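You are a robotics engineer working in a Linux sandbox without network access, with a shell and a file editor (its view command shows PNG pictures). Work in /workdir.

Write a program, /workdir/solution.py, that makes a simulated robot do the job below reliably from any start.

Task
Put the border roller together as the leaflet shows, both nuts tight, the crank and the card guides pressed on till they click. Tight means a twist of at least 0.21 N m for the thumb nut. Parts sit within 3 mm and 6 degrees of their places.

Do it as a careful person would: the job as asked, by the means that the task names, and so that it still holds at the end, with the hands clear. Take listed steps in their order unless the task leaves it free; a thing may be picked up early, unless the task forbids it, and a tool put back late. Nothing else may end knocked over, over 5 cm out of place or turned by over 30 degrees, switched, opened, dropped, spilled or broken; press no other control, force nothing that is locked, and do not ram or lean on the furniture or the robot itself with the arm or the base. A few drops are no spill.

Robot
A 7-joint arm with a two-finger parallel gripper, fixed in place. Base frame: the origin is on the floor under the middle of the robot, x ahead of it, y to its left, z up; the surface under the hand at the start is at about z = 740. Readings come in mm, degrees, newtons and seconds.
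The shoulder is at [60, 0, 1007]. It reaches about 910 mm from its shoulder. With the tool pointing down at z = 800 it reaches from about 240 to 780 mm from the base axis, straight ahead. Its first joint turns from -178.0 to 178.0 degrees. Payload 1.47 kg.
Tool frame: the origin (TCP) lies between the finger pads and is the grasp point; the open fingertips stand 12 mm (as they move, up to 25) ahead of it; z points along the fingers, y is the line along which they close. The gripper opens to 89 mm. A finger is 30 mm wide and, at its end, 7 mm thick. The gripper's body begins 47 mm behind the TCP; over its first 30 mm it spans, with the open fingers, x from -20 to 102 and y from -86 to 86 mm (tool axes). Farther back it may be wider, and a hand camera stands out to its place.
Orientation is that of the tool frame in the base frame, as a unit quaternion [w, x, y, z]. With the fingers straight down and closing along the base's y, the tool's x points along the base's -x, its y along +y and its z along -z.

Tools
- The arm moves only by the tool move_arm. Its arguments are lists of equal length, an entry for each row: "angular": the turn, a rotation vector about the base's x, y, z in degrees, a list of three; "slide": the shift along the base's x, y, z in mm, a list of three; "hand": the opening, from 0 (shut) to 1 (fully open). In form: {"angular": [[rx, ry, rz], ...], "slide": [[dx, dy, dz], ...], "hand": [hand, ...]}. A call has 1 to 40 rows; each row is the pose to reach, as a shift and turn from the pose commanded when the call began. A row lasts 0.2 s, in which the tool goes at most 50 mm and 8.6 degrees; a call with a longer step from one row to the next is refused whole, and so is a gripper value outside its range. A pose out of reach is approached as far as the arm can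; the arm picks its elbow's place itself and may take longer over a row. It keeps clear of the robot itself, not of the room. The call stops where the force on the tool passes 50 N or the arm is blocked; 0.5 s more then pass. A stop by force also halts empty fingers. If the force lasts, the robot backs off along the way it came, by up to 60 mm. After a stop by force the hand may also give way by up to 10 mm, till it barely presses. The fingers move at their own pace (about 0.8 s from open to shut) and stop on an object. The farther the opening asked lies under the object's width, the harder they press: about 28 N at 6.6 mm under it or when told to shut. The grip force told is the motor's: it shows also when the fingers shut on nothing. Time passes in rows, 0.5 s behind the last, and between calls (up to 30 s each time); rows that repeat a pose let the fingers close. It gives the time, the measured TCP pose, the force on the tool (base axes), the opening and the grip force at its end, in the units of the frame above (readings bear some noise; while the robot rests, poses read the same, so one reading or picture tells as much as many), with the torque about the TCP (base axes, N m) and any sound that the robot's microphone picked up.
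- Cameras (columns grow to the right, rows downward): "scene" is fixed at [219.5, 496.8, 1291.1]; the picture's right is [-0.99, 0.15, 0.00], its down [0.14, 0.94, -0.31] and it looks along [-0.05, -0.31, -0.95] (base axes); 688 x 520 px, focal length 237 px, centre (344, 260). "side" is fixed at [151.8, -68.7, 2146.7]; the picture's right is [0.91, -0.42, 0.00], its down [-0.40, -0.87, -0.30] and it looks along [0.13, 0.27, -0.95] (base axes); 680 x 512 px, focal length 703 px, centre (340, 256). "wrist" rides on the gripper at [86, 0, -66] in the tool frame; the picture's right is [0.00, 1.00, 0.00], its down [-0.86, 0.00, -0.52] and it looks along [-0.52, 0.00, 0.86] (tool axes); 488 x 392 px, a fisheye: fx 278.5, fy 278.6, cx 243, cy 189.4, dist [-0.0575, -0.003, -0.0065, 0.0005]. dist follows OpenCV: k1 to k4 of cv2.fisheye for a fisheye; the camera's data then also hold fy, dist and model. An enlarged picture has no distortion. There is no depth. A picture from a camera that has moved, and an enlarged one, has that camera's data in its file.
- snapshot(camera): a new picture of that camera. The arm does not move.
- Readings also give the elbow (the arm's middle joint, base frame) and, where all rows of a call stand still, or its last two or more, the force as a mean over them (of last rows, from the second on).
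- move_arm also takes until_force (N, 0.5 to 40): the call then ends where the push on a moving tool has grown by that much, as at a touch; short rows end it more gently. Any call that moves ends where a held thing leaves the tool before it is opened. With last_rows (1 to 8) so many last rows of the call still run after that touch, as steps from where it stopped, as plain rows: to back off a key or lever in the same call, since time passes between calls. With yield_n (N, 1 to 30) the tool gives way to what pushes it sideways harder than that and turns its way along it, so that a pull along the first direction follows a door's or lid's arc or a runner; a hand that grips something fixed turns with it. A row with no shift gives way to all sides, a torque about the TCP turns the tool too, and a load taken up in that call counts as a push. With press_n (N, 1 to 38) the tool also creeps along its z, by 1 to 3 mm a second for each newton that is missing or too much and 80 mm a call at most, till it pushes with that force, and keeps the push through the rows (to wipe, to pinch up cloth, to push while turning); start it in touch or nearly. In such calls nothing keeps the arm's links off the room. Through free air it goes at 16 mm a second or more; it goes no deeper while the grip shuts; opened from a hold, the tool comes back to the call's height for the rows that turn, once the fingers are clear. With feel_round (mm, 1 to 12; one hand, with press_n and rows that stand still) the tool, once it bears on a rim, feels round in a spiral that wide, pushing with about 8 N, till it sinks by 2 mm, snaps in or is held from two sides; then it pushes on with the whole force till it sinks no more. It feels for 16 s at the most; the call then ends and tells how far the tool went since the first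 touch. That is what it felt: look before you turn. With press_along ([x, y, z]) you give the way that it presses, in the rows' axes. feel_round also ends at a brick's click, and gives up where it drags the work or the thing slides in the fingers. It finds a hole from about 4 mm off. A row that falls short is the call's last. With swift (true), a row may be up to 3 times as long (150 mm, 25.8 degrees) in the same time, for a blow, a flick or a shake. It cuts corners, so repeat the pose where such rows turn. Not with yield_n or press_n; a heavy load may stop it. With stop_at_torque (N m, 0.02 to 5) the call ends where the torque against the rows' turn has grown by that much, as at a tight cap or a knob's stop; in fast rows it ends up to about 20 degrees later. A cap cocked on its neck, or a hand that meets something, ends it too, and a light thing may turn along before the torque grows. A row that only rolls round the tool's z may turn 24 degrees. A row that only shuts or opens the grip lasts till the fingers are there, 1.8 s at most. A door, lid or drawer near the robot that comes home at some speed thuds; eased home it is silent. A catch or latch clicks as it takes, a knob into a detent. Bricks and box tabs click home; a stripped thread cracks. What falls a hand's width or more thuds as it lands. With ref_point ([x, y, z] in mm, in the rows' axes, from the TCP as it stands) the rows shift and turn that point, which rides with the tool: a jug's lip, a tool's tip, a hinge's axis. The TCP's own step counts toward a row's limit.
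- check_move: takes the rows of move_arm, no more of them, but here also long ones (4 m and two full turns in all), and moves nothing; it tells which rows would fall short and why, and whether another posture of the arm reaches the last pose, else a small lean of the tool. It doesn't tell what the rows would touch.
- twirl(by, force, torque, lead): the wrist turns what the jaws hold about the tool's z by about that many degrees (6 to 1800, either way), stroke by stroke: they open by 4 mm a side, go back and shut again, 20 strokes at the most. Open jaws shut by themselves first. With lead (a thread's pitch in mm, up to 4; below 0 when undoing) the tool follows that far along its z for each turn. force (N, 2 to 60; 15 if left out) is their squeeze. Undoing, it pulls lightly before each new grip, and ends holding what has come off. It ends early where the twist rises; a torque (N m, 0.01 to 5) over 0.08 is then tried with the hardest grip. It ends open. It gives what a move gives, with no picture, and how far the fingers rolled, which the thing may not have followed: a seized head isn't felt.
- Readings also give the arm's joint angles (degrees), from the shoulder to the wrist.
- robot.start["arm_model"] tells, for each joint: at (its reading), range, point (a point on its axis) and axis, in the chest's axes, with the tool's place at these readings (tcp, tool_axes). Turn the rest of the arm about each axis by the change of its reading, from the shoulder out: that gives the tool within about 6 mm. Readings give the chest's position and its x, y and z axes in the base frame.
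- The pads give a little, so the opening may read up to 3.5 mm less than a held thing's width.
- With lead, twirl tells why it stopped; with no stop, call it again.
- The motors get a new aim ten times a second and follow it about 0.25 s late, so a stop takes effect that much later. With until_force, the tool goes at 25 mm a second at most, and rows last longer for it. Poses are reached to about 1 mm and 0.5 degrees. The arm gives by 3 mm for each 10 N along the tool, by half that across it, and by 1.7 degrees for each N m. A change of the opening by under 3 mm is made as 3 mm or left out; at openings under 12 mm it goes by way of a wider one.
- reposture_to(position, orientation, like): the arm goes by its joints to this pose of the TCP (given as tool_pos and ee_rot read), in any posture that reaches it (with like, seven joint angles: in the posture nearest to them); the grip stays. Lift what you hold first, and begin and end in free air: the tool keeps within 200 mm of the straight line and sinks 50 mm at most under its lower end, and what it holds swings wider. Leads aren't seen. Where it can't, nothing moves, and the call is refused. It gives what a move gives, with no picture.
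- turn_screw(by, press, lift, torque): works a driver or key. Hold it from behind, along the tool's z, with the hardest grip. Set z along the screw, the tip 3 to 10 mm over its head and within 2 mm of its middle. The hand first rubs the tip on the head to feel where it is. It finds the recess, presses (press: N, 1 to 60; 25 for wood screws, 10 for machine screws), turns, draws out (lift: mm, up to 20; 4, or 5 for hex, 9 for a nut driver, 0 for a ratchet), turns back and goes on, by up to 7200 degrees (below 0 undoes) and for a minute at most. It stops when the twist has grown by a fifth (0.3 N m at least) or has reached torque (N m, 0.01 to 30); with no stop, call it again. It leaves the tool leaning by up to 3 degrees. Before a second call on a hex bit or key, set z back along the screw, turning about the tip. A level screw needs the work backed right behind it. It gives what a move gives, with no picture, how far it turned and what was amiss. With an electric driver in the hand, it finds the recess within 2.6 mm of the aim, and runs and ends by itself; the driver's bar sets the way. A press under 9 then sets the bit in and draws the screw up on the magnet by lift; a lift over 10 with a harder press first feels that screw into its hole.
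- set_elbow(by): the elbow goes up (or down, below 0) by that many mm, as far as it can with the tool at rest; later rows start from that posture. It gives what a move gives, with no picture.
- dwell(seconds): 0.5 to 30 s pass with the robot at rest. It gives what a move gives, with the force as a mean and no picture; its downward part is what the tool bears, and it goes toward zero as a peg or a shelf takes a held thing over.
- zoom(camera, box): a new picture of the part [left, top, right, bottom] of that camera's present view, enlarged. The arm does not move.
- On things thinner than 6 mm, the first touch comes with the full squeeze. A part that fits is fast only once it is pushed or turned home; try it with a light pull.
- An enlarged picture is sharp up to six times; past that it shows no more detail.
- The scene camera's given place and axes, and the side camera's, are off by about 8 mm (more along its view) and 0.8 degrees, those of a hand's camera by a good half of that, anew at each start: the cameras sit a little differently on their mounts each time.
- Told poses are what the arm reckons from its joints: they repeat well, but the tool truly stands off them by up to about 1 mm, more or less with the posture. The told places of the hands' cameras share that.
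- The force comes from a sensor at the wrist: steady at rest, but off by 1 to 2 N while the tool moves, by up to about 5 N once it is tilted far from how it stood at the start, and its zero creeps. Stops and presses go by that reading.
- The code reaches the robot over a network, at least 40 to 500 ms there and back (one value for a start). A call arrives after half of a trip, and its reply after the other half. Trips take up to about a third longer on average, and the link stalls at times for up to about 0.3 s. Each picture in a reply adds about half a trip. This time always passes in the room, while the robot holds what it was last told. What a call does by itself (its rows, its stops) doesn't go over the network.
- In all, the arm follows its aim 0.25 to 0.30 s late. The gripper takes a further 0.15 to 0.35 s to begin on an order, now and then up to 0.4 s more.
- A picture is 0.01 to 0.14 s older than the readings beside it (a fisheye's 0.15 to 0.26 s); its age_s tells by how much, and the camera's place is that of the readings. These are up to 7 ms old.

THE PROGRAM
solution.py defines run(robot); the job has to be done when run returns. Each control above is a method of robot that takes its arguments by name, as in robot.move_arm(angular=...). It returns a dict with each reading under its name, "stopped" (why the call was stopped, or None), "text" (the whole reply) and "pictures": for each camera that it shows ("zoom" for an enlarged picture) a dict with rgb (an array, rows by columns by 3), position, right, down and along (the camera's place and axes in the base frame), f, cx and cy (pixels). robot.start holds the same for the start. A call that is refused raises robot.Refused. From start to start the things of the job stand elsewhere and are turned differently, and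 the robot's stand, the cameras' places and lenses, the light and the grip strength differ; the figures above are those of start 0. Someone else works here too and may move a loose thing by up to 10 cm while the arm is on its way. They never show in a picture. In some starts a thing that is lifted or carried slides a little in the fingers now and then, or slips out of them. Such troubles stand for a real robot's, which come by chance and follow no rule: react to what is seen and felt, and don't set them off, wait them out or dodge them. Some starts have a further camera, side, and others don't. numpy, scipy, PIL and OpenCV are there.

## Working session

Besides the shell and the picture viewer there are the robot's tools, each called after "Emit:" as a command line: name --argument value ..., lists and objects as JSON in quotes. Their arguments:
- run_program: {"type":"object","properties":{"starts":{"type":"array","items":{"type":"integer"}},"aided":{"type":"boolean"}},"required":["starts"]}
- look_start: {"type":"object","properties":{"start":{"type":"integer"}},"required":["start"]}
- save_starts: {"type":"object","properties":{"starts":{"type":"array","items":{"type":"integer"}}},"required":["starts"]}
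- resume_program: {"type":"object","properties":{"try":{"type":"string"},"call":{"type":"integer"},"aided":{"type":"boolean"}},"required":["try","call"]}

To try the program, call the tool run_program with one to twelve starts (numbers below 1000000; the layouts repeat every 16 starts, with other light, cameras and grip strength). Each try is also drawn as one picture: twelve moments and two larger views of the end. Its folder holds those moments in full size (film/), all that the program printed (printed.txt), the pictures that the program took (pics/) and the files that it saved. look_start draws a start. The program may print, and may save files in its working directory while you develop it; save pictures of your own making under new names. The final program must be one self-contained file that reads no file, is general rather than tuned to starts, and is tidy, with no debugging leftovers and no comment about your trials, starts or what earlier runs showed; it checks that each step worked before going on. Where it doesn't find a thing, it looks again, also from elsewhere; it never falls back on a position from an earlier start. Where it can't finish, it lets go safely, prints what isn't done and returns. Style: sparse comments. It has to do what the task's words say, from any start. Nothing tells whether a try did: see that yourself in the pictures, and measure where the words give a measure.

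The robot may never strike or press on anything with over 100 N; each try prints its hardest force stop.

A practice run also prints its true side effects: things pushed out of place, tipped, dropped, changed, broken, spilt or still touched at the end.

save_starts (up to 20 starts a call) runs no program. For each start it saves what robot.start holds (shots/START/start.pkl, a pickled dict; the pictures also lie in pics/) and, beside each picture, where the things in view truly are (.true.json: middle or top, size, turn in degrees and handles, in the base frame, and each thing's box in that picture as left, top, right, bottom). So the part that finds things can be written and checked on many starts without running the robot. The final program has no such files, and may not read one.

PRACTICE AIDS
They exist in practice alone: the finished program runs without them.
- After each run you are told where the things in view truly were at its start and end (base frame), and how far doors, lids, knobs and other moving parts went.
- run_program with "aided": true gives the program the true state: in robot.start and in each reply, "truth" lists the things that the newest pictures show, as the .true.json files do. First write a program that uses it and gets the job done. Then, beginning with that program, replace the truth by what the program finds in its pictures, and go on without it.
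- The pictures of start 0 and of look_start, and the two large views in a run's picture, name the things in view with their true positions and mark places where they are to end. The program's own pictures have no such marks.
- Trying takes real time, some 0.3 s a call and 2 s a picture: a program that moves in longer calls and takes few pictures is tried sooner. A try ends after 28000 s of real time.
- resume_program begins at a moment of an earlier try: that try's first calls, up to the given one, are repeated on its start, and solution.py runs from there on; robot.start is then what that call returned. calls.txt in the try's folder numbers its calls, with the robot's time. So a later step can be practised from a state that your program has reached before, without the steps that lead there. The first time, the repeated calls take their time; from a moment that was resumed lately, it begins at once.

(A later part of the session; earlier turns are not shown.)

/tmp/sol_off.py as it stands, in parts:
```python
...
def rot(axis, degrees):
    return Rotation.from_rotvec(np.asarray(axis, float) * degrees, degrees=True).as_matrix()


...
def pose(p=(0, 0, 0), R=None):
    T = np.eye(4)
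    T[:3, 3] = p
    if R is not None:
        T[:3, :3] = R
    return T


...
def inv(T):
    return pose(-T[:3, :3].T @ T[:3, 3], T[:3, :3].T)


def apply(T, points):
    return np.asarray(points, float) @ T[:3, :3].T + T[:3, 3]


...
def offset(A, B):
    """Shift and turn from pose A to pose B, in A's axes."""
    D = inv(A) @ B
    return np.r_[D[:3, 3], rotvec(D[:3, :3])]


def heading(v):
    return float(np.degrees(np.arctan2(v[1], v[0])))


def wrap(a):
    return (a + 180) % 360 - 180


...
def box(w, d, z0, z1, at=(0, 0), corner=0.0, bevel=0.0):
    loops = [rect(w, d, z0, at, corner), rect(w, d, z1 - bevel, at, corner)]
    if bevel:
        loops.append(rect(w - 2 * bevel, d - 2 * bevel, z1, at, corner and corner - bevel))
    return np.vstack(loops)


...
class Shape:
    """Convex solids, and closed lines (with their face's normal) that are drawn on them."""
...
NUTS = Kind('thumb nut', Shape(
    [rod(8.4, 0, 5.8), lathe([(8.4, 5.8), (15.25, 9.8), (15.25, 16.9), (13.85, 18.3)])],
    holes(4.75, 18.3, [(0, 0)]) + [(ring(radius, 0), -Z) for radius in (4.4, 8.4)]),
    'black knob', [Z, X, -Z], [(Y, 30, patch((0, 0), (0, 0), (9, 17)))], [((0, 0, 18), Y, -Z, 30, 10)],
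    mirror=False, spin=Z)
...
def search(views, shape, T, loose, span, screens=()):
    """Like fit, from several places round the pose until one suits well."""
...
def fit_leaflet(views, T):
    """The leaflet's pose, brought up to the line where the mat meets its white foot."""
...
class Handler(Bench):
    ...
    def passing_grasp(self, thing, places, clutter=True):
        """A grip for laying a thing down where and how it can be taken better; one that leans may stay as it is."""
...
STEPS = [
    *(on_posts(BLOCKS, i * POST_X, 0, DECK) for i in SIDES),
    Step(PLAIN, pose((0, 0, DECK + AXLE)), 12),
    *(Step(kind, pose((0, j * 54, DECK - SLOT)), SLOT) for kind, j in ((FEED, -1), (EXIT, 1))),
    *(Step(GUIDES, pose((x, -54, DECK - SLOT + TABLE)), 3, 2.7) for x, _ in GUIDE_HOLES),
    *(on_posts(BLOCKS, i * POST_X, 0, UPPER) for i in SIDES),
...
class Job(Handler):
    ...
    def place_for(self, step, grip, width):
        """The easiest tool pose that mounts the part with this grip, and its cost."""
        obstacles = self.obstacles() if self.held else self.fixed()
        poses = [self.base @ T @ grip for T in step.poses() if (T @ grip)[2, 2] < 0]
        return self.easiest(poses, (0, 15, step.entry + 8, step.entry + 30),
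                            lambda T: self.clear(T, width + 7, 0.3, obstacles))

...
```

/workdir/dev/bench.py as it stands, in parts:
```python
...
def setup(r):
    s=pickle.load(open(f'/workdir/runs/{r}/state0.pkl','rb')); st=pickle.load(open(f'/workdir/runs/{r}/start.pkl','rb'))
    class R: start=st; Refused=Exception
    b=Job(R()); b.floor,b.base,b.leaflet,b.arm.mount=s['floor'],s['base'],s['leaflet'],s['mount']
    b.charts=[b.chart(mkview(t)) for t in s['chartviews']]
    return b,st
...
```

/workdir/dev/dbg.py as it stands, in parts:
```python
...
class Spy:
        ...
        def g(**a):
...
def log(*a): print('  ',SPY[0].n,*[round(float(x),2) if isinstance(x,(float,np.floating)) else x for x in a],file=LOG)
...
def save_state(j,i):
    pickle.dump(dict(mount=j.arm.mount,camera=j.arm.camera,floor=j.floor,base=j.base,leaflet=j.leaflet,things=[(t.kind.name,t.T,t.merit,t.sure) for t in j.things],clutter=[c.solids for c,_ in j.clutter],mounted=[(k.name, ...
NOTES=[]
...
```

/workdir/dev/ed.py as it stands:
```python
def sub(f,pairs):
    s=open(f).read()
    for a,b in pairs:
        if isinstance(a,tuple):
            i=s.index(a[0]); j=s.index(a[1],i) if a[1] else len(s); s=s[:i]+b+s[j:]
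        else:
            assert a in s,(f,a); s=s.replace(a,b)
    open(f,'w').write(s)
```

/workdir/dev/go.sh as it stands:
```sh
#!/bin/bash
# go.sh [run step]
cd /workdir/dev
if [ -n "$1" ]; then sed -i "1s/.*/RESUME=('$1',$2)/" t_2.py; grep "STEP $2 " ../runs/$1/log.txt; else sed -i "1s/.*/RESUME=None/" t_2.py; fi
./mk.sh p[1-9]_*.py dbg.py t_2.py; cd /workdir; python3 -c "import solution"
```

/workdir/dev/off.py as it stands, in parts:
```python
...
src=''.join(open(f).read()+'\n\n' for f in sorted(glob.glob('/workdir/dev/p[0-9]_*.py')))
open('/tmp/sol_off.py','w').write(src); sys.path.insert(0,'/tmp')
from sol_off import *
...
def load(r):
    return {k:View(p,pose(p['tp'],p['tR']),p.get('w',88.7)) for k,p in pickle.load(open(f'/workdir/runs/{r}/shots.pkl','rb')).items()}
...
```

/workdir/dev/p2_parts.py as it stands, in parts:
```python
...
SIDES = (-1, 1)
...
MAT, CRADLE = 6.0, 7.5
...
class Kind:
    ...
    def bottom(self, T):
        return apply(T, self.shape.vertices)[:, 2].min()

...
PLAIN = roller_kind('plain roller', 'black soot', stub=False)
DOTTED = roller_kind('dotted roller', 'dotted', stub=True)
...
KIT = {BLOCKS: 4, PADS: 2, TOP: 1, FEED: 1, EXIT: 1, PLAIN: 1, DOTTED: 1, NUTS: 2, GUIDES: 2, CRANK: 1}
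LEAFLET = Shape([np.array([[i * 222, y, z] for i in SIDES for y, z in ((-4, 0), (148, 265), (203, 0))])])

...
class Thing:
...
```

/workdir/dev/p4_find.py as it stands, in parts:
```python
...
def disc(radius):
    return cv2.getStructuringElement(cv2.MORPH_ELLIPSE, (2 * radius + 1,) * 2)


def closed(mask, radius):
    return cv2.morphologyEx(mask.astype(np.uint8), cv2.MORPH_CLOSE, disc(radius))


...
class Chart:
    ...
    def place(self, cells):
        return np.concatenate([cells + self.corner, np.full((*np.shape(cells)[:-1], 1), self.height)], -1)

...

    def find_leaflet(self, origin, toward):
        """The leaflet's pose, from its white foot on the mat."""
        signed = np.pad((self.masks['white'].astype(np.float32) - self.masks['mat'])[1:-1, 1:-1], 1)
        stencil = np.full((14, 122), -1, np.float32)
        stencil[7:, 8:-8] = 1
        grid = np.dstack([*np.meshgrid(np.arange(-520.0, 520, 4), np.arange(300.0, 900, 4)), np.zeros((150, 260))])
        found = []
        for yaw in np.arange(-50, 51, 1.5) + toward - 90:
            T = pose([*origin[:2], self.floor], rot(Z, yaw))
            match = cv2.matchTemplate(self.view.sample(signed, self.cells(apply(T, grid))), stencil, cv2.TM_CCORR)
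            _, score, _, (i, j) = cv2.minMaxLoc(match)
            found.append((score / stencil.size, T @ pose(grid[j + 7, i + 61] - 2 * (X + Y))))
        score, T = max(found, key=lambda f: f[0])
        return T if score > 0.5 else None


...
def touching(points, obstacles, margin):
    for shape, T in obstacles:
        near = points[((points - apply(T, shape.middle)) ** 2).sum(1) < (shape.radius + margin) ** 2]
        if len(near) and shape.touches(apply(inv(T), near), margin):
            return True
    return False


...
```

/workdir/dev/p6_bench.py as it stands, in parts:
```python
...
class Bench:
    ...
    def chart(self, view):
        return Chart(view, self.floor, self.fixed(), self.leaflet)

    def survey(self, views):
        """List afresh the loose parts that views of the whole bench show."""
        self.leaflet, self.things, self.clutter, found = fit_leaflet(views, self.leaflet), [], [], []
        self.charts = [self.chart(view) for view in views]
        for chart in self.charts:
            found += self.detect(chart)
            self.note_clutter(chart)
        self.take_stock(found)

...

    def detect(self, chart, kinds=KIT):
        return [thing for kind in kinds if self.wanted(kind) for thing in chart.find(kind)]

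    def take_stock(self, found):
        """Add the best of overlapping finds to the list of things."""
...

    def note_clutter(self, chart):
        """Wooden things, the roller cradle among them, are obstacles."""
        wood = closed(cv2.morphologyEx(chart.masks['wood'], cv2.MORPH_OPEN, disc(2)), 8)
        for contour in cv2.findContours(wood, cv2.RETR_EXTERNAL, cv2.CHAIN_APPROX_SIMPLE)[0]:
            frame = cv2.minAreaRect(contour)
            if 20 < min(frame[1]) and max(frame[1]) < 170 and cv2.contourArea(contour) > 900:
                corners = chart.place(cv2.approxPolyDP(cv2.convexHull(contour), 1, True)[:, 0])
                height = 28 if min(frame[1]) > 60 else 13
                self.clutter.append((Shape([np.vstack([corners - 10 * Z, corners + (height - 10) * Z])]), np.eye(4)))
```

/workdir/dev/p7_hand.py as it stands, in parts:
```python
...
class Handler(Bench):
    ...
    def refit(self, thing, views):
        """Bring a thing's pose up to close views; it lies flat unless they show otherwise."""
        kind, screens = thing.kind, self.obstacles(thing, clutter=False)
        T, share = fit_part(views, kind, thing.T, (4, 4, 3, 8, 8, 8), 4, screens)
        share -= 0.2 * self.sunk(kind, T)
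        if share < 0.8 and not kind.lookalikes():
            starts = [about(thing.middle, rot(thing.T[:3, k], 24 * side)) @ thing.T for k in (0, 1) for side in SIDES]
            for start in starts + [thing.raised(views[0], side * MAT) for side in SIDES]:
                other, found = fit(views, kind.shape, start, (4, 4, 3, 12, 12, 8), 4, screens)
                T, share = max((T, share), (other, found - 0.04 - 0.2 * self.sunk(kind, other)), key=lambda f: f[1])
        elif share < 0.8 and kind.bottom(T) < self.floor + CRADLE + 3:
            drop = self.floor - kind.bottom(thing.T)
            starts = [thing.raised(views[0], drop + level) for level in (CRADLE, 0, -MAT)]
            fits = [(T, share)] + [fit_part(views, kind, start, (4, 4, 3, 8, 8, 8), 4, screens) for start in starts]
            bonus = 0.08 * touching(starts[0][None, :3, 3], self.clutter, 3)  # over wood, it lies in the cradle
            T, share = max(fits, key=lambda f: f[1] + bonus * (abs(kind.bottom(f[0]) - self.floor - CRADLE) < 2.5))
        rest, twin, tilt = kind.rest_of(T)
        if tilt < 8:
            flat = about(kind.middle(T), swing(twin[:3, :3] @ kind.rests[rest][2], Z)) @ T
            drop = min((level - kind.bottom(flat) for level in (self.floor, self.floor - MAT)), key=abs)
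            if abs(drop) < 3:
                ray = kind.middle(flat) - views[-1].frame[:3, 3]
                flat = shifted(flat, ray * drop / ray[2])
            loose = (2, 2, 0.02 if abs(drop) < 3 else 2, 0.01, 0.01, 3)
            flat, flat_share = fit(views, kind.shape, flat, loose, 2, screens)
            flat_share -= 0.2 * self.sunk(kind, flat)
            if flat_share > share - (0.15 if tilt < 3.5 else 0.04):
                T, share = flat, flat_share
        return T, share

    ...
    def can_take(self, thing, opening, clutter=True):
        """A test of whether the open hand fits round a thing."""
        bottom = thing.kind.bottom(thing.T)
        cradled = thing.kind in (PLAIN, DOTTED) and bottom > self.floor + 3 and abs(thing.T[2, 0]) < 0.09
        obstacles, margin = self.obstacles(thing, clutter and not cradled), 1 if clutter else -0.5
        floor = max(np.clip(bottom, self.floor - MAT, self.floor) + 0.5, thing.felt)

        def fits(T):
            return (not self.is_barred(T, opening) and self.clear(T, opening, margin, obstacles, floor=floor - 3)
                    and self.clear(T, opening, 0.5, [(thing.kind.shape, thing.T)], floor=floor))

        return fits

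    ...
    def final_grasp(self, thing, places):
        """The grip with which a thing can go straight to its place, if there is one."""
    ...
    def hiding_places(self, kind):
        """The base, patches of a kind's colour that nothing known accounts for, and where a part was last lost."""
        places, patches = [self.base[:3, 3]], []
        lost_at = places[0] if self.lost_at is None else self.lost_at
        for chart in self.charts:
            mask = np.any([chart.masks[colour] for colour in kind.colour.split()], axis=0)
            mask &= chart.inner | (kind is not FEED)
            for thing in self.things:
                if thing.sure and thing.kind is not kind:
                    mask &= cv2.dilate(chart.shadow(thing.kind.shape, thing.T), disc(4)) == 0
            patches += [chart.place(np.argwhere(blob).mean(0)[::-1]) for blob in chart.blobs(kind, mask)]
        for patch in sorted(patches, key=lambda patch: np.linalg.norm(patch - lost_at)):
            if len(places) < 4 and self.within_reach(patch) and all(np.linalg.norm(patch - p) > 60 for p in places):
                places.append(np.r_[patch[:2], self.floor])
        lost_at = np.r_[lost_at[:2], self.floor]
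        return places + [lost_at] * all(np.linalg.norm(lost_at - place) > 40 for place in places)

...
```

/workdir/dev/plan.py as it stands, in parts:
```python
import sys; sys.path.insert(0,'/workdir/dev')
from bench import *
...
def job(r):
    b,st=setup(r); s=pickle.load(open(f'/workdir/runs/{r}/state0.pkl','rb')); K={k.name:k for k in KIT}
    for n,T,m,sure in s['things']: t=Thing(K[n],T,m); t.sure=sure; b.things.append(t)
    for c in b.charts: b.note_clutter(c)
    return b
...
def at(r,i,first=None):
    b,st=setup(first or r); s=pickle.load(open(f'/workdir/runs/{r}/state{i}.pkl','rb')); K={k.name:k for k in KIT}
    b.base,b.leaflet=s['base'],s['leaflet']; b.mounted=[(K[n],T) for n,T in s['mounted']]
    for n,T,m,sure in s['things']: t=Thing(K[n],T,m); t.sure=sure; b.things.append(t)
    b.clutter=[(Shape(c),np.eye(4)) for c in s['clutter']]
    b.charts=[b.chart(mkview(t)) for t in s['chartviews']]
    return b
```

View /tmp/m.png

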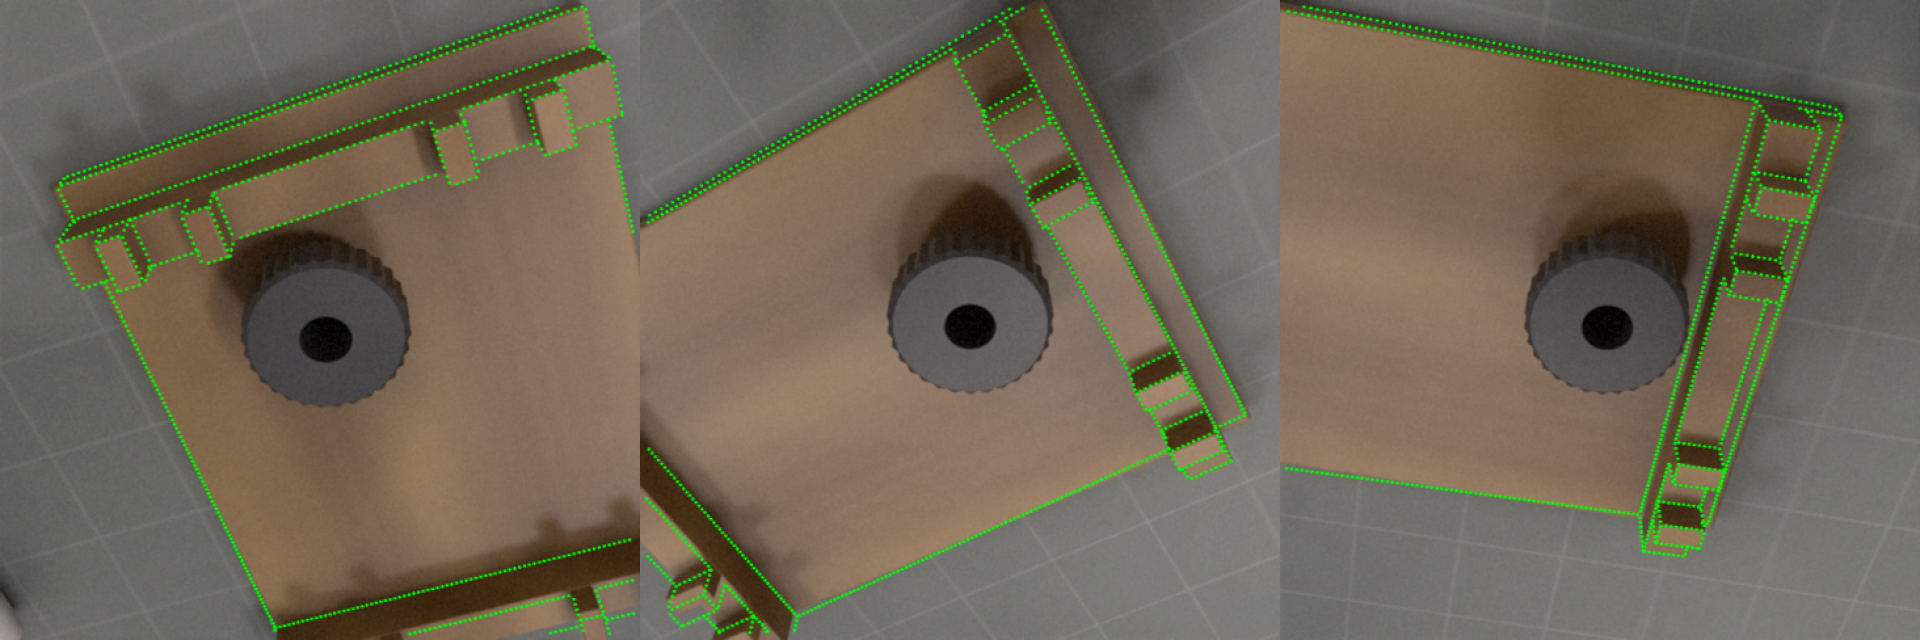

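```bash
cd /workdir/dev; cat > /tmp/e.py <<'EOF'
import sys; sys.path.insert(0,'/workdir/dev')
from ed import sub
sub('p2_parts.py',[
("""LEAFLET = Shape(""","""TRAY = Shape([box(134, 100, 0, 5)] + [box(10, 100, 5, 16.5, (i * 55, 0)) for i in SIDES]
             + [box(10, 5, 16.5, 25, (i * 55, y)) for i in SIDES for y in (-38, -22, 22, 38)])
LEAFLET = Shape("""),
])
sub('p4_find.py',[
("""    def find_leaflet(self""","""    def wooden(self):
        \"\"\"The outlines of wooden things, each with the rectangle round it: (middle, sides, yaw).\"\"\"
        wood = closed(cv2.morphologyEx(self.masks['wood'], cv2.MORPH_OPEN, disc(2)), 8)
        for contour in cv2.findContours(wood, cv2.RETR_EXTERNAL, cv2.CHAIN_APPROX_SIMPLE)[0]:
            middle, sides, yaw = cv2.minAreaRect(contour)
            if 20 < min(sides) and max(sides) < 170 and cv2.contourArea(contour) > 900:
                corners = self.place(cv2.approxPolyDP(cv2.convexHull(contour), 1, True)[:, 0])
                yield corners, middle + self.corner, sides, yaw + 90 * (sides[1] > sides[0])

    def find_leaflet(self"""),
])
s=open('p6_bench.py').read()
s=s[:s.index('    def note_clutter')]+'''    def note_clutter(self):
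        """Wooden things are obstacles: the rollers' cradle by its model where that fits, the rest by their outlines."""
        found, views = [item for chart in self.charts for item in chart.wooden()], [chart.view for chart in self.charts]
        starts = [pose([*middle, self.floor], rot(Z, yaw)) for _, middle, sides, yaw in found if min(sides) > 75]
        fits = [search(views, TRAY, T, (6, 6, 0.1, 0.1, 0.1, 6), 6, self.obstacles()) for T in starts[:3]]
        T, share = max(fits, key=lambda f: f[1], default=(None, 0))
        log('tray', [round(f[1], 2) for f in fits])
        cradle = [(TRAY, T)] * (share > 0.5)
        self.clutter = list(cradle)
        for corners, middle, sides, _ in found:
            if not touching(np.array([[*middle, self.floor]]), cradle, 5):
                height = 28 if min(sides) > 60 else 13
                self.clutter.append((Shape([np.vstack([corners - 10 * Z, corners + (height - 10) * Z])]), np.eye(4)))

    def over_wood(self, point):
        return touching(np.array([[*point[:2], self.floor]]), self.clutter, 3)
'''
open('p6_bench.py','w').write(s)
sub('p6_bench.py',[
("""        self.leaflet, self.things, self.clutter, found = fit_leaflet(views, self.leaflet), [], [], []
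""","""        self.leaflet, self.things, self.clutter = fit_leaflet(views, self.leaflet), [], []
"""),
("""        for chart in self.charts:
            found += self.detect(chart)
            self.note_clutter(chart)
        self.take_stock(found)
""","""        self.take_stock([thing for chart in self.charts for thing in self.detect(chart)])
        self.note_clutter()
"""),
("""    def detect(self, chart, kinds=KIT):
        return [thing for kind in kinds""","""    def detect(self, chart):
        return [thing for kind in KIT"""),
])
sub('p7_hand.py',[
("bonus = 0.08 * touching(starts[0][None, :3, 3], self.clutter, 3)  # over wood, it lies in the cradle","bonus = 0.08 * self.over_wood(starts[0][:3, 3])"),
("""        bottom = thing.kind.bottom(thing.T)
        cradled = thing.kind in (PLAIN, DOTTED) and bottom > self.floor + 3 and abs(thing.T[2, 0]) < 0.09
        obstacles, margin = self.obstacles(thing, clutter and not cradled), 1 if clutter else -0.5
        floor = max(np.clip(bottom, self.floor - MAT, self.floor) + 0.5, thing.felt)
""","""        cradled = thing.kind in (PLAIN, DOTTED) and abs(thing.T[2, 0]) < 0.09 and self.over_wood(thing.middle)
        obstacles, margin = self.obstacles(thing, clutter and not cradled), 1 if clutter else -0.5
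        floor = max(np.clip(thing.kind.bottom(thing.T), self.floor - MAT, self.floor) + 0.5, thing.felt)
"""),
])
sub('dbg.py',[])
EOF
python3 /tmp/e.py; sed -i 's/clutter=\[c.solids for c,_ in j.clutter\]/clutter=[[apply(T,s) for s in c.solids] for c,T in j.clutter]/' dbg.py; sed -i 's/    for c in b.charts: b.note_clutter(c)/    b.note_clutter()/' plan.py
cat > /tmp/a.py <<'EOF'
import sys; sys.path.insert(0,'/workdir/dev')
from plan import *
def one(r):
    cv2.setNumThreads(1); L=[]; sol_off.log=lambda *a:L.append(a)
    b,st=setup(r); s=pickle.load(open(f'/workdir/runs/{r}/state0.pkl','rb')); K={k.name:k for k in KIT}
    for n,T,m,sure in s['things']: t=Thing(K[n],T,m); t.sure=sure; b.things.append(t)
    t=time.time(); b.note_clutter(); t=time.time()-t
    sh,T=b.clutter[0]; out=f'{r} {L} {t:.1f}s n={len(b.clutter)} '
    for k,i in ((PLAIN,2),(DOTTED,9)):
        th=max((t for t in b.things if t.kind is k),key=lambda t:t.merit,default=None)
        if th and sh is TRAY: out+=f'{apply(inv(T),th.middle).round(1)} {b.final_grasp(th,[b.place_for(STEPS[i],*g)[1] for g in k.grips]) is not None} '
    return out
R=sorted(f.split('/')[-2] for p in ('040','045','051') for f in glob.glob(f'/workdir/runs/{p}*/state0.pkl'))
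with Pool(2) as p:
    for o in p.imap(one,R): print(o)
EOF
OMP_NUM_THREADS=1 timeout 500 python3 -u /tmp/a.py
```

```text
040_start160 [('tray', [0.48, 0.51])] 2.7s n=3 [-0.2 30.6 20.2] True [ -8.7 -29.2  20.6] True 
040_start163 [('tray', [0.47, 0.21])] 2.5s n=5 
040_start166 [('tray', [0.54, 0.53, 0.17])] 3.9s n=4 [-0.7 31.7 20.5] True [ -8.7 -27.9  20.5] True 
040_start167 [('tray', [0.29, 0.5, 0.51])] 3.9s n=3 [-0.2 30.4 20.2] True [ -8.8 -29.6  20.4] True 
040_start168 [('tray', [0.41, 0.4])] 2.6s n=8 
040_start169 [('tray', [0.49, 0.56])] 2.8s n=2 [ 1.1 30.6 20.2] True [ -3.  -35.   12.5] True 
040_start170 [('tray', [0.52, 0.32, 0.3])] 3.5s n=5 [-0.4 30.7 20. ] True [ -9.3 -32.   20.4] True 
040_start171 [('tray', [0.47, 0.47, 0.26])] 3.9s n=7 
040_start172 [('tray', [0.54])] 1.4s n=4 [-1.  30.8 20.5] True [ -9.  -34.1  13. ] True 
040_start173 [('tray', [0.28, 0.47])] 2.8s n=7 
040_start174 [('tray', [0.09, 0.52, 0.24])] 3.6s n=8 [ 1.2 30.5 20.5] True [ -6.6 -27.1  14.1] True 
040_start175 [('tray', [0.44, 0.45, 0.14])] 3.8s n=6 
045_start184 [('tray', [0.19, 0.38, 0.49])] 3.8s n=8 
045_start188 [('tray', [0.37, 0.55])] 2.7s n=4 [-0.7 30.8 20.3] True [ -9.3 -29.1  19.7] True 
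045_start189 [('tray', [0.09, 0.28, 0.41])] 4.0s n=6 
045_start190 [('tray', [0.41, 0.27, 0.22])] 3.5s n=10 
045_start191 [('tray', [0.39, 0.45, 0.14])] 3.8s n=7 
045_start192 [('tray', [0.45])] 1.3s n=7 
045_start193 [('tray', [0.38, 0.51, 0.11])] 3.8s n=6 [ 1.1 29.6 20.5] True [  1.3 -36.9   7.2] True 
045_start194 [('tray', [0.25, 0.44, 0.07])] 3.9s n=7 
045_start195 [('tray', [0.36, 0.53, 0.16])] 3.8s n=3 [ 3.6 31.  13.6] True [ -7.5 -29.2  20.5] True 
045_start196 [('tray', [0.09, 0.54, 0.12])] 3.6s n=5 [ 1.2 30.3 20.2] True [ -7.6 -32.6  19.9] True 
045_start197 [('tray', [0.11, 0.27, 0.4])] 3.8s n=6 
045_start200 [('tray', [0.18, 0.27, 0.39])] 3.8s n=10 
051_start201 [('tray', [0.37, 0.53])] 2.7s n=2 [ 0.  29.7 20.5] True [ -5.5 -36.   12.7] True 
051_start202 [('tray', [0.39, 0.39, 0.11])] 3.9s n=6 
051_start203 [('tray', [0.12, 0.52, 0.52])] 3.8s n=4 [ 1.5 30.3 19.8] True [ -7.5 -32.6  20.2] True 
051_start204 [('tray', [0.24, 0.42, 0.41])] 3.8s n=8 
051_start205 [('tray', [0.3, 0.4, 0.4])] 4.1s n=8 
051_start206 [('tray', [0.48, 0.21, 0.26])] 3.7s n=11 
051_start207 [('tray', [0.48, 0.47, 0.32])] 4.0s n=7 
051_start208 [('tray', [0.46, 0.45])] 2.8s n=4 
051_start209 [('tray', [0.14, 0.37, 0.56])] 4.1s n=6 [ 1.2 30.2 20.4] True [ -6.6 -29.9  20.6] True 
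051_start210 [('tray', [0.37, 0.54, 0.2])] 4.1s n=3 [ 3.6 31.7 13.2] True [-12.1 -29.3  20.6] True 
051_start211 [('tray', [0.27, 0.47, 0.11])] 3.8s n=7 
051_start212 [('tray', [0.27, 0.39, 0.14])] 3.9s n=8 
```

```bash
cd /workdir/dev; cat > /tmp/a.py <<'EOF'
import sys; sys.path.insert(0,'/workdir/dev')
from plan import *
def one(r):
    cv2.setNumThreads(1)
    b,st=setup(r); s=pickle.load(open(f'/workdir/runs/{r}/state0.pkl','rb')); K={k.name:k for k in KIT}
    for n,T,m,sure in s['things']: t=Thing(K[n],T,m); t.sure=sure; b.things.append(t)
    try: N=pickle.load(open(f'/workdir/runs/{r}/notes.pkl','rb')); P=[x for x in N if x[0]=='plain roller' and x[3]=='mat'][0][2]
    except Exception: return r
    out=r+' '
    for c in b.charts:
        for _,m,sides,yaw in c.wooden():
            if min(sides)>60:
                T,sh=search([c.view],TRAY,pose([*m,b.floor],rot(Z,yaw)),(6,6,.1,.1,.1,6),8,b.obstacles())
                d=apply(inv(T),P[:3,3]); a=wrap(2*(heading(T[:,0])-heading(P[:,0])))/2
                out+=f'| {min(sides):.0f}x{max(sides):.0f} {sh:.2f} e{np.hypot(d[0],abs(d[1])-30):.0f},{abs(a):.0f} '
    return out
R=sorted(f.split('/')[-2] for p in ('045','051') for f in glob.glob(f'/workdir/runs/{p}*/state0.pkl'))
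with Pool(2) as p:
    for o in p.imap(one,R): print(o)
EOF
OMP_NUM_THREADS=1 timeout 500 python3 -u /tmp/a.py
```

```text
045_start184 | 96x99 0.17 e595,72 | 80x132 0.49 e5,0 | 101x133 0.56 e1,0 | 66x135 0.09 e181,2 | 63x102 0.49 e41,90 
045_start188 | 84x131 0.55 e4,0 | 100x133 0.51 e1,0 
045_start189 | 137x165 0.10 e559,76 | 82x132 0.57 e3,1 | 100x134 0.55 e2,1 | 90x97 0.14 e230,9 
045_start190 | 71x91 0.11 e487,43 | 63x131 0.45 e30,0 | 101x131 0.56 e2,0 | 148x155 0.27 e226,88 | 110x163 0.23 e386,2 
045_start191 | 82x132 0.56 e1,0 | 101x133 0.46 e1,0 | 68x81 0.29 e434,0 | 130x154 0.15 e225,6 
045_start192 | 99x132 0.60 e2,0 
045_start193 | 83x133 0.54 e3,0 | 100x134 0.61 e2,0 | 100x117 0.10 e180,55 | 86x97 0.22 e418,0 | 133x168 0.29 e235,0 
045_start194 | 78x132 0.60 e3,0 | 99x134 0.64 e2,0 | 138x157 0.06 e193,55 | 98x104 0.24 e372,0 
045_start195 | 82x133 0.50 e2,1 | 99x134 0.62 e2,0 | 147x170 0.20 e220,4 
045_start196 | 89x90 0.09 e572,69 | 101x133 0.53 e1,0 | 65x108 0.16 e404,8 | 136x166 0.10 e217,12 
045_start197 | 103x104 0.11 e564,70 | 82x132 0.59 e2,0 | 101x133 0.53 e0,0 
045_start200 | 84x100 0.18 e585,12 | 83x132 0.63 e4,0 | 101x133 0.60 e0,0 | 67x168 0.05 e201,2 | 82x114 0.12 e225,6 
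051_start201 | 83x132 0.58 e1,0 | 99x134 0.59 e2,0 
051_start202 | 82x133 0.51 e2,0 | 101x133 0.47 e1,0 | 92x98 0.15 e225,27 
051_start203 | 100x120 0.12 e541,66 | 83x132 0.59 e1,0 | 101x133 0.51 e1,0 | 86x165 0.37 e185,0 
051_start204 | 100x166 0.24 e617,2 | 88x133 0.64 e3,0 | 100x132 0.61 e1,0 | 81x101 0.59 e34,90 
051_start205 | 82x125 0.71 e3,0 | 100x132 0.58 e2,0 | 98x137 0.64 e2,0 
051_start206 | 69x120 0.18 e510,2 | 61x131 0.29 e18,2 | 101x132 0.55 e2,0 | 141x151 0.26 e226,88 | 108x167 0.26 e382,2 
051_start207 | 99x133 0.50 e1,0 | 102x133 0.46 e1,0 | 74x82 0.29 e415,90 | 130x168 0.32 e232,2 
051_start208 | 82x132 0.52 e1,0 | 99x134 0.59 e1,0 
051_start209 | 86x107 0.15 e521,58 | 83x133 0.48 e1,1 | 99x134 0.64 e1,0 
051_start210 | 82x132 0.57 e1,0 | 99x133 0.62 e2,0 | 120x121 0.18 e387,90 
051_start211
051_start212 | 72x87 0.11 e549,69 | 83x132 0.50 e4,0 | 101x132 0.50 e1,0 | 68x89 0.21 e392,10 | 60x101 0.39 e45,90 | 140x168 0.12 e204,12 
```

```bash
cd /workdir/dev; cat > /tmp/e.py <<'EOF'
import sys; sys.path.insert(0,'/workdir/dev')
from ed import sub
sub('p4_find.py',[
("""The outlines of wooden things, each with the rectangle round it: (middle, sides, yaw).""","""The outlines of wooden things, each with the pose and the sides of the rectangle round it."""),
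("""                yield corners, middle + self.corner, sides, yaw + 90 * (sides[1] > sides[0])
""","""                T = pose([*(middle + self.corner), self.floor], rot(Z, yaw + 90 * (sides[1] > sides[0])))
                yield corners, T, sorted(sides)
"""),
])
sub('p6_bench.py',[
(("        found, views = [item for chart","    def over_wood"),
"""        found = [(chart.view, *item) for chart in self.charts for item in chart.wooden()]
        fits = [search([view], TRAY, T, (6, 6, 0.1, 0.1, 0.1, 6), 8, self.obstacles())
                for view, _, T, sides in found if np.abs(sides - TRAY.high[1::-1] * 2).max() < 9]
        T, share = max(fits, key=lambda f: f[1], default=(None, 0))
        log('tray', [round(f[1], 2) for f in fits])
        cradle = [(TRAY, T)] * (share > 0.42)
        self.clutter = list(cradle)
        for _, corners, T, sides in found:
            if not touching(T[None, :3, 3], cradle, 5):
                height = 28 if sides[0] > 60 else 13
                self.clutter.append((Shape([np.vstack([corners - 10 * Z, corners + (height - 10) * Z])]), np.eye(4)))

"""),
])
EOF
python3 /tmp/e.py; tail -22 p6_bench.py; cat > /tmp/a.py <<'EOF'
import sys; sys.path.insert(0,'/workdir/dev')
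from plan import *
def fresh(r,i):
    b=at(r,i); b0=job(r); b.clutter=b0.clutter; return b
r='051_start209'; b=fresh(r,14); V,_=views(r); N=[x for x in pickle.load(open(f'/workdir/runs/{r}/notes.pkl','rb')) if x[0]=='thumb nut' and x[3]=='mat']
b.things=[t for t in b.things if t.kind is not NUTS]; th=Thing(NUTS,N[-1][2],1); b.things.append(th); print([c is TRAY for c,_ in b.clutter])
places=[b.place_for(STEPS[14],*g)[1] for g in NUTS.grips]; g=b.final_grasp(th,places) or b.passing_grasp(th,places)
print(g and (g.to is None, offset(b.clutter[0][1],g.tool),(inv(b.clutter[0][1])@g.tool)[:3,1]))
for r in ('051_start202','051_start210'):
    b=fresh(r,2); N=[x for x in pickle.load(open(f'/workdir/runs/{r}/notes.pkl','rb')) if x[0]=='plain roller' and x[3]=='mat']
    th=next(t for t in b.things if t.kind is PLAIN and t.sure); places=[b.place_for(STEPS[2],*g)[1] for g in PLAIN.grips]
    print('seated',b.final_grasp(th,places) is not None)
    th.T=N[-1][2]; t=time.time(); g=b.final_grasp(th,places) or b.passing_grasp(th,places)
    print(g and (offset(th.T,g.tool),g.opening,g.to is not None),time.time()-t)
EOF
OMP_NUM_THREADS=1 timeout 500 python3 -u /tmp/a.py; cat >> bench.py <<'EOF'
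EOF
OMP_NUM_THREADS=1 timeout 500 python3 -u bench.py $(cd ../runs; ls -d 051* 045_start19[0-7] | grep -v 211)
```

```text
                thing.sure = sum(other.kind is thing.kind for other in self.things) < self.wanted(thing.kind)
                self.things.append(thing)

    def within_reach(self, point):
        return 170 < np.linalg.norm((point - self.arm.kin.shoulder)[:2]) < 950

    def note_clutter(self):
        """Wooden things are obstacles: the rollers' cradle by its model where that fits, the rest by their outlines."""
        found = [(chart.view, *item) for chart in self.charts for item in chart.wooden()]
        fits = [search([view], TRAY, T, (6, 6, 0.1, 0.1, 0.1, 6), 8, self.obstacles())
                for view, _, T, sides in found if np.abs(sides - TRAY.high[1::-1] * 2).max() < 9]
        T, share = max(fits, key=lambda f: f[1], default=(None, 0))
        log('tray', [round(f[1], 2) for f in fits])
        cradle = [(TRAY, T)] * (share > 0.42)
        self.clutter = list(cradle)
        for _, corners, T, sides in found:
            if not touching(T[None, :3, 3], cradle, 5):
                height = 28 if sides[0] > 60 else 13
                self.clutter.append((Shape([np.vstack([corners - 10 * Z, corners + (height - 10) * Z])]), np.eye(4)))

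    def over_wood(self, point):
        return touching(np.array([[*point[:2], self.floor]]), self.clutter, 3)
[True, False, False, False, False, False]
(True, array([ -29.95,   -8.14,   38.06,    5.93, -179.9 ,    0.  ]), array([-0.07,  1.  , -0.  ]))
seated True
(array([  30.  ,   -0.38,   14.04, -178.45,    0.  ,    0.  ]), 40, True) 1.7379498481750488
seated True
(array([ -41.96,    0.34,   14.08,   -0.  , -179.83,    2.2 ]), 40, True) 1.513012170791626
start190 22s |bea 79 47 84r3 67|pre 61r1 61|top 92|fee 81 F47|exi 52|pla 60|dot 55|thu 48 62|car 84 57|cra F90
start191 25s |bea 77r3 78r3 45 53|pre 59 37|top 88|fee 62|exi 51r3|pla 66|dot 58|thu 77 72|car 74 70|cra F73
start192 28s |bea 79 63 77 57|pre 78 73|top 70|fee 66|exi 97|pla 49|dot 54|thu 68 57|car 71 86|cra F80
start193 22s |bea 80 66 85 67|pre 69 67|top 95|fee 63|exi 64|pla 46|dot 53|thu 59 75|car 74 74|cra F82
start194 22s |bea 68 51r3 83 52|pre 76 65|top 89|fee 56|exi 97 F70|pla 59|dot 51|thu 73 62|car 74 80|cra F59
start195 33s |bea 66 81 51 80|pre 76 75|top 95|fee 74|exi 68|pla 71|dot 55|thu 92 74|car 74 77|cra F84
start196 28s |bea 42r3 69 43 75|pre 76 69|top 94|fee 65|exi 96|pla 80|dot 54|thu 94 71|car 77 83|cra F68
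start197 30s |bea 79 47 48 73|pre 72 67|top 74|fee 62|exi 27|pla 71|dot 51|thu 35 73|car 86 81|cra F75
start201 28s |bea 84 65 74 86|pre 83 80|top 94|fee 77|exi 74|pla 54|dot 51|thu 79 93|car 82 75 F42|cra F77
start202 29s |bea 86r3 68 49 46|pre 70 57r1|top 91|fee 57|exi 93|pla 76|dot 56|thu 72 96|car 80 75|cra F80
start203 30s |bea 77 51 74 81|pre 83 77|top 90|fee 70|exi 98|pla 75|dot 57|thu 83 52|car 78 88|cra F88
start204 34s |bea 80 81 65 79|pre 78 69|top 96|fee 61|exi 94 F56|pla 78|dot 53|thu 91 91|car 56 -- F69,45|cra F68
start205 29s |bea 50 74 -- -- F61,41|pre 48 57|top 86|fee 46|exi 71|pla 72|dot 51|thu 62 77|car 86 92 F40|cra F53
start206 26s |bea 82 56 85r3 73|pre 81 70|top 95|fee 75|exi 48|pla 54|dot 55|thu 62 84|car 78 69|cra F76
start207 30s |bea 79 80r3 46 71|pre 76 59|top 95|fee 63|exi 65r3|pla 70|dot -- F50|thu 89 85|car 79 80|cra F79
start208 32s |bea 76 72 75 50|pre 74 68|top 90|fee 57|exi 97|pla 50|dot 54|thu 38r1 54|car 68 77|cra F91
start209 32s |bea 71 57 68 65|pre 59 68|top 92|fee 51|exi 58|pla 57|dot 53|thu 50 63|car 78 74|cra F85
start210 26s |bea 67 54r3 83 69|pre 80 70|top 96|fee 54|exi 97|pla 53|dot 51|thu 78 71|car 73 81|cra F79
start212 27s |bea 48 51 40 73|pre 76 71|top 95|fee 66|exi 96 F43|pla 77|dot 60|thu 95 --|car 76 82|cra F70
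```

```bash
cd /tmp; rm -rf old; cp -r dev_bak_1125 old; cd old; sed -i 's#/workdir/dev#/tmp/old#g; s#/tmp/sol_off.py#/tmp/old/sol_off.py#; s#sys.path.insert(0,./tmp.)#pass#' off.py bench.py; sed -i '/^    ims=\[\]$/,$d' bench.py; OMP_NUM_THREADS=1 timeout 500 python3 -u bench.py 045_start197 051_start204 051_start205 051_start207 051_start208 051_start212; cd /workdir/dev; python3 fin.py /tmp/f.py; ./go.sh; grep -c DROP /workdir/solution.py
```

```text
start197 29s |bea 78 47 48 73|pre 72 67|top 74|fee 62|exi 27|pla 71|dot 51|thu 35 74|car 86 83|cra F83
start204 32s |bea 80 81 66 79|pre 78 69|top 96|fee 61|exi 94 F56|pla 79|dot 53|thu 91 90|car 57 -- F69,45|cra F68
start205 27s |bea 50 74 -- -- F61,41|pre 48 56|top 86|fee 46|exi 72|pla 73|dot 52|thu 59 77|car 86 92 F48|cra F53
start207 28s |bea 79 80r3 46 71|pre 76 59|top 95|fee 63|exi 65r3|pla 70|dot -- F50|thu 89 86|car 79 79|cra F79
start208 29s |bea 76 72 75 50|pre 74 68|top 90|fee 57|exi 97|pla 50|dot 54|thu 39r1 54|car 68 77|cra F91
start212 26s |bea 48 51 40 73|pre 76 71|top 95|fee 66|exi 96 F43|pla 77|dot 60|thu 95 --|car 76 82|cra F70
attrs never read set()
unused def run
undefined set()
unused global _
2344 lines; longest 120
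0
```

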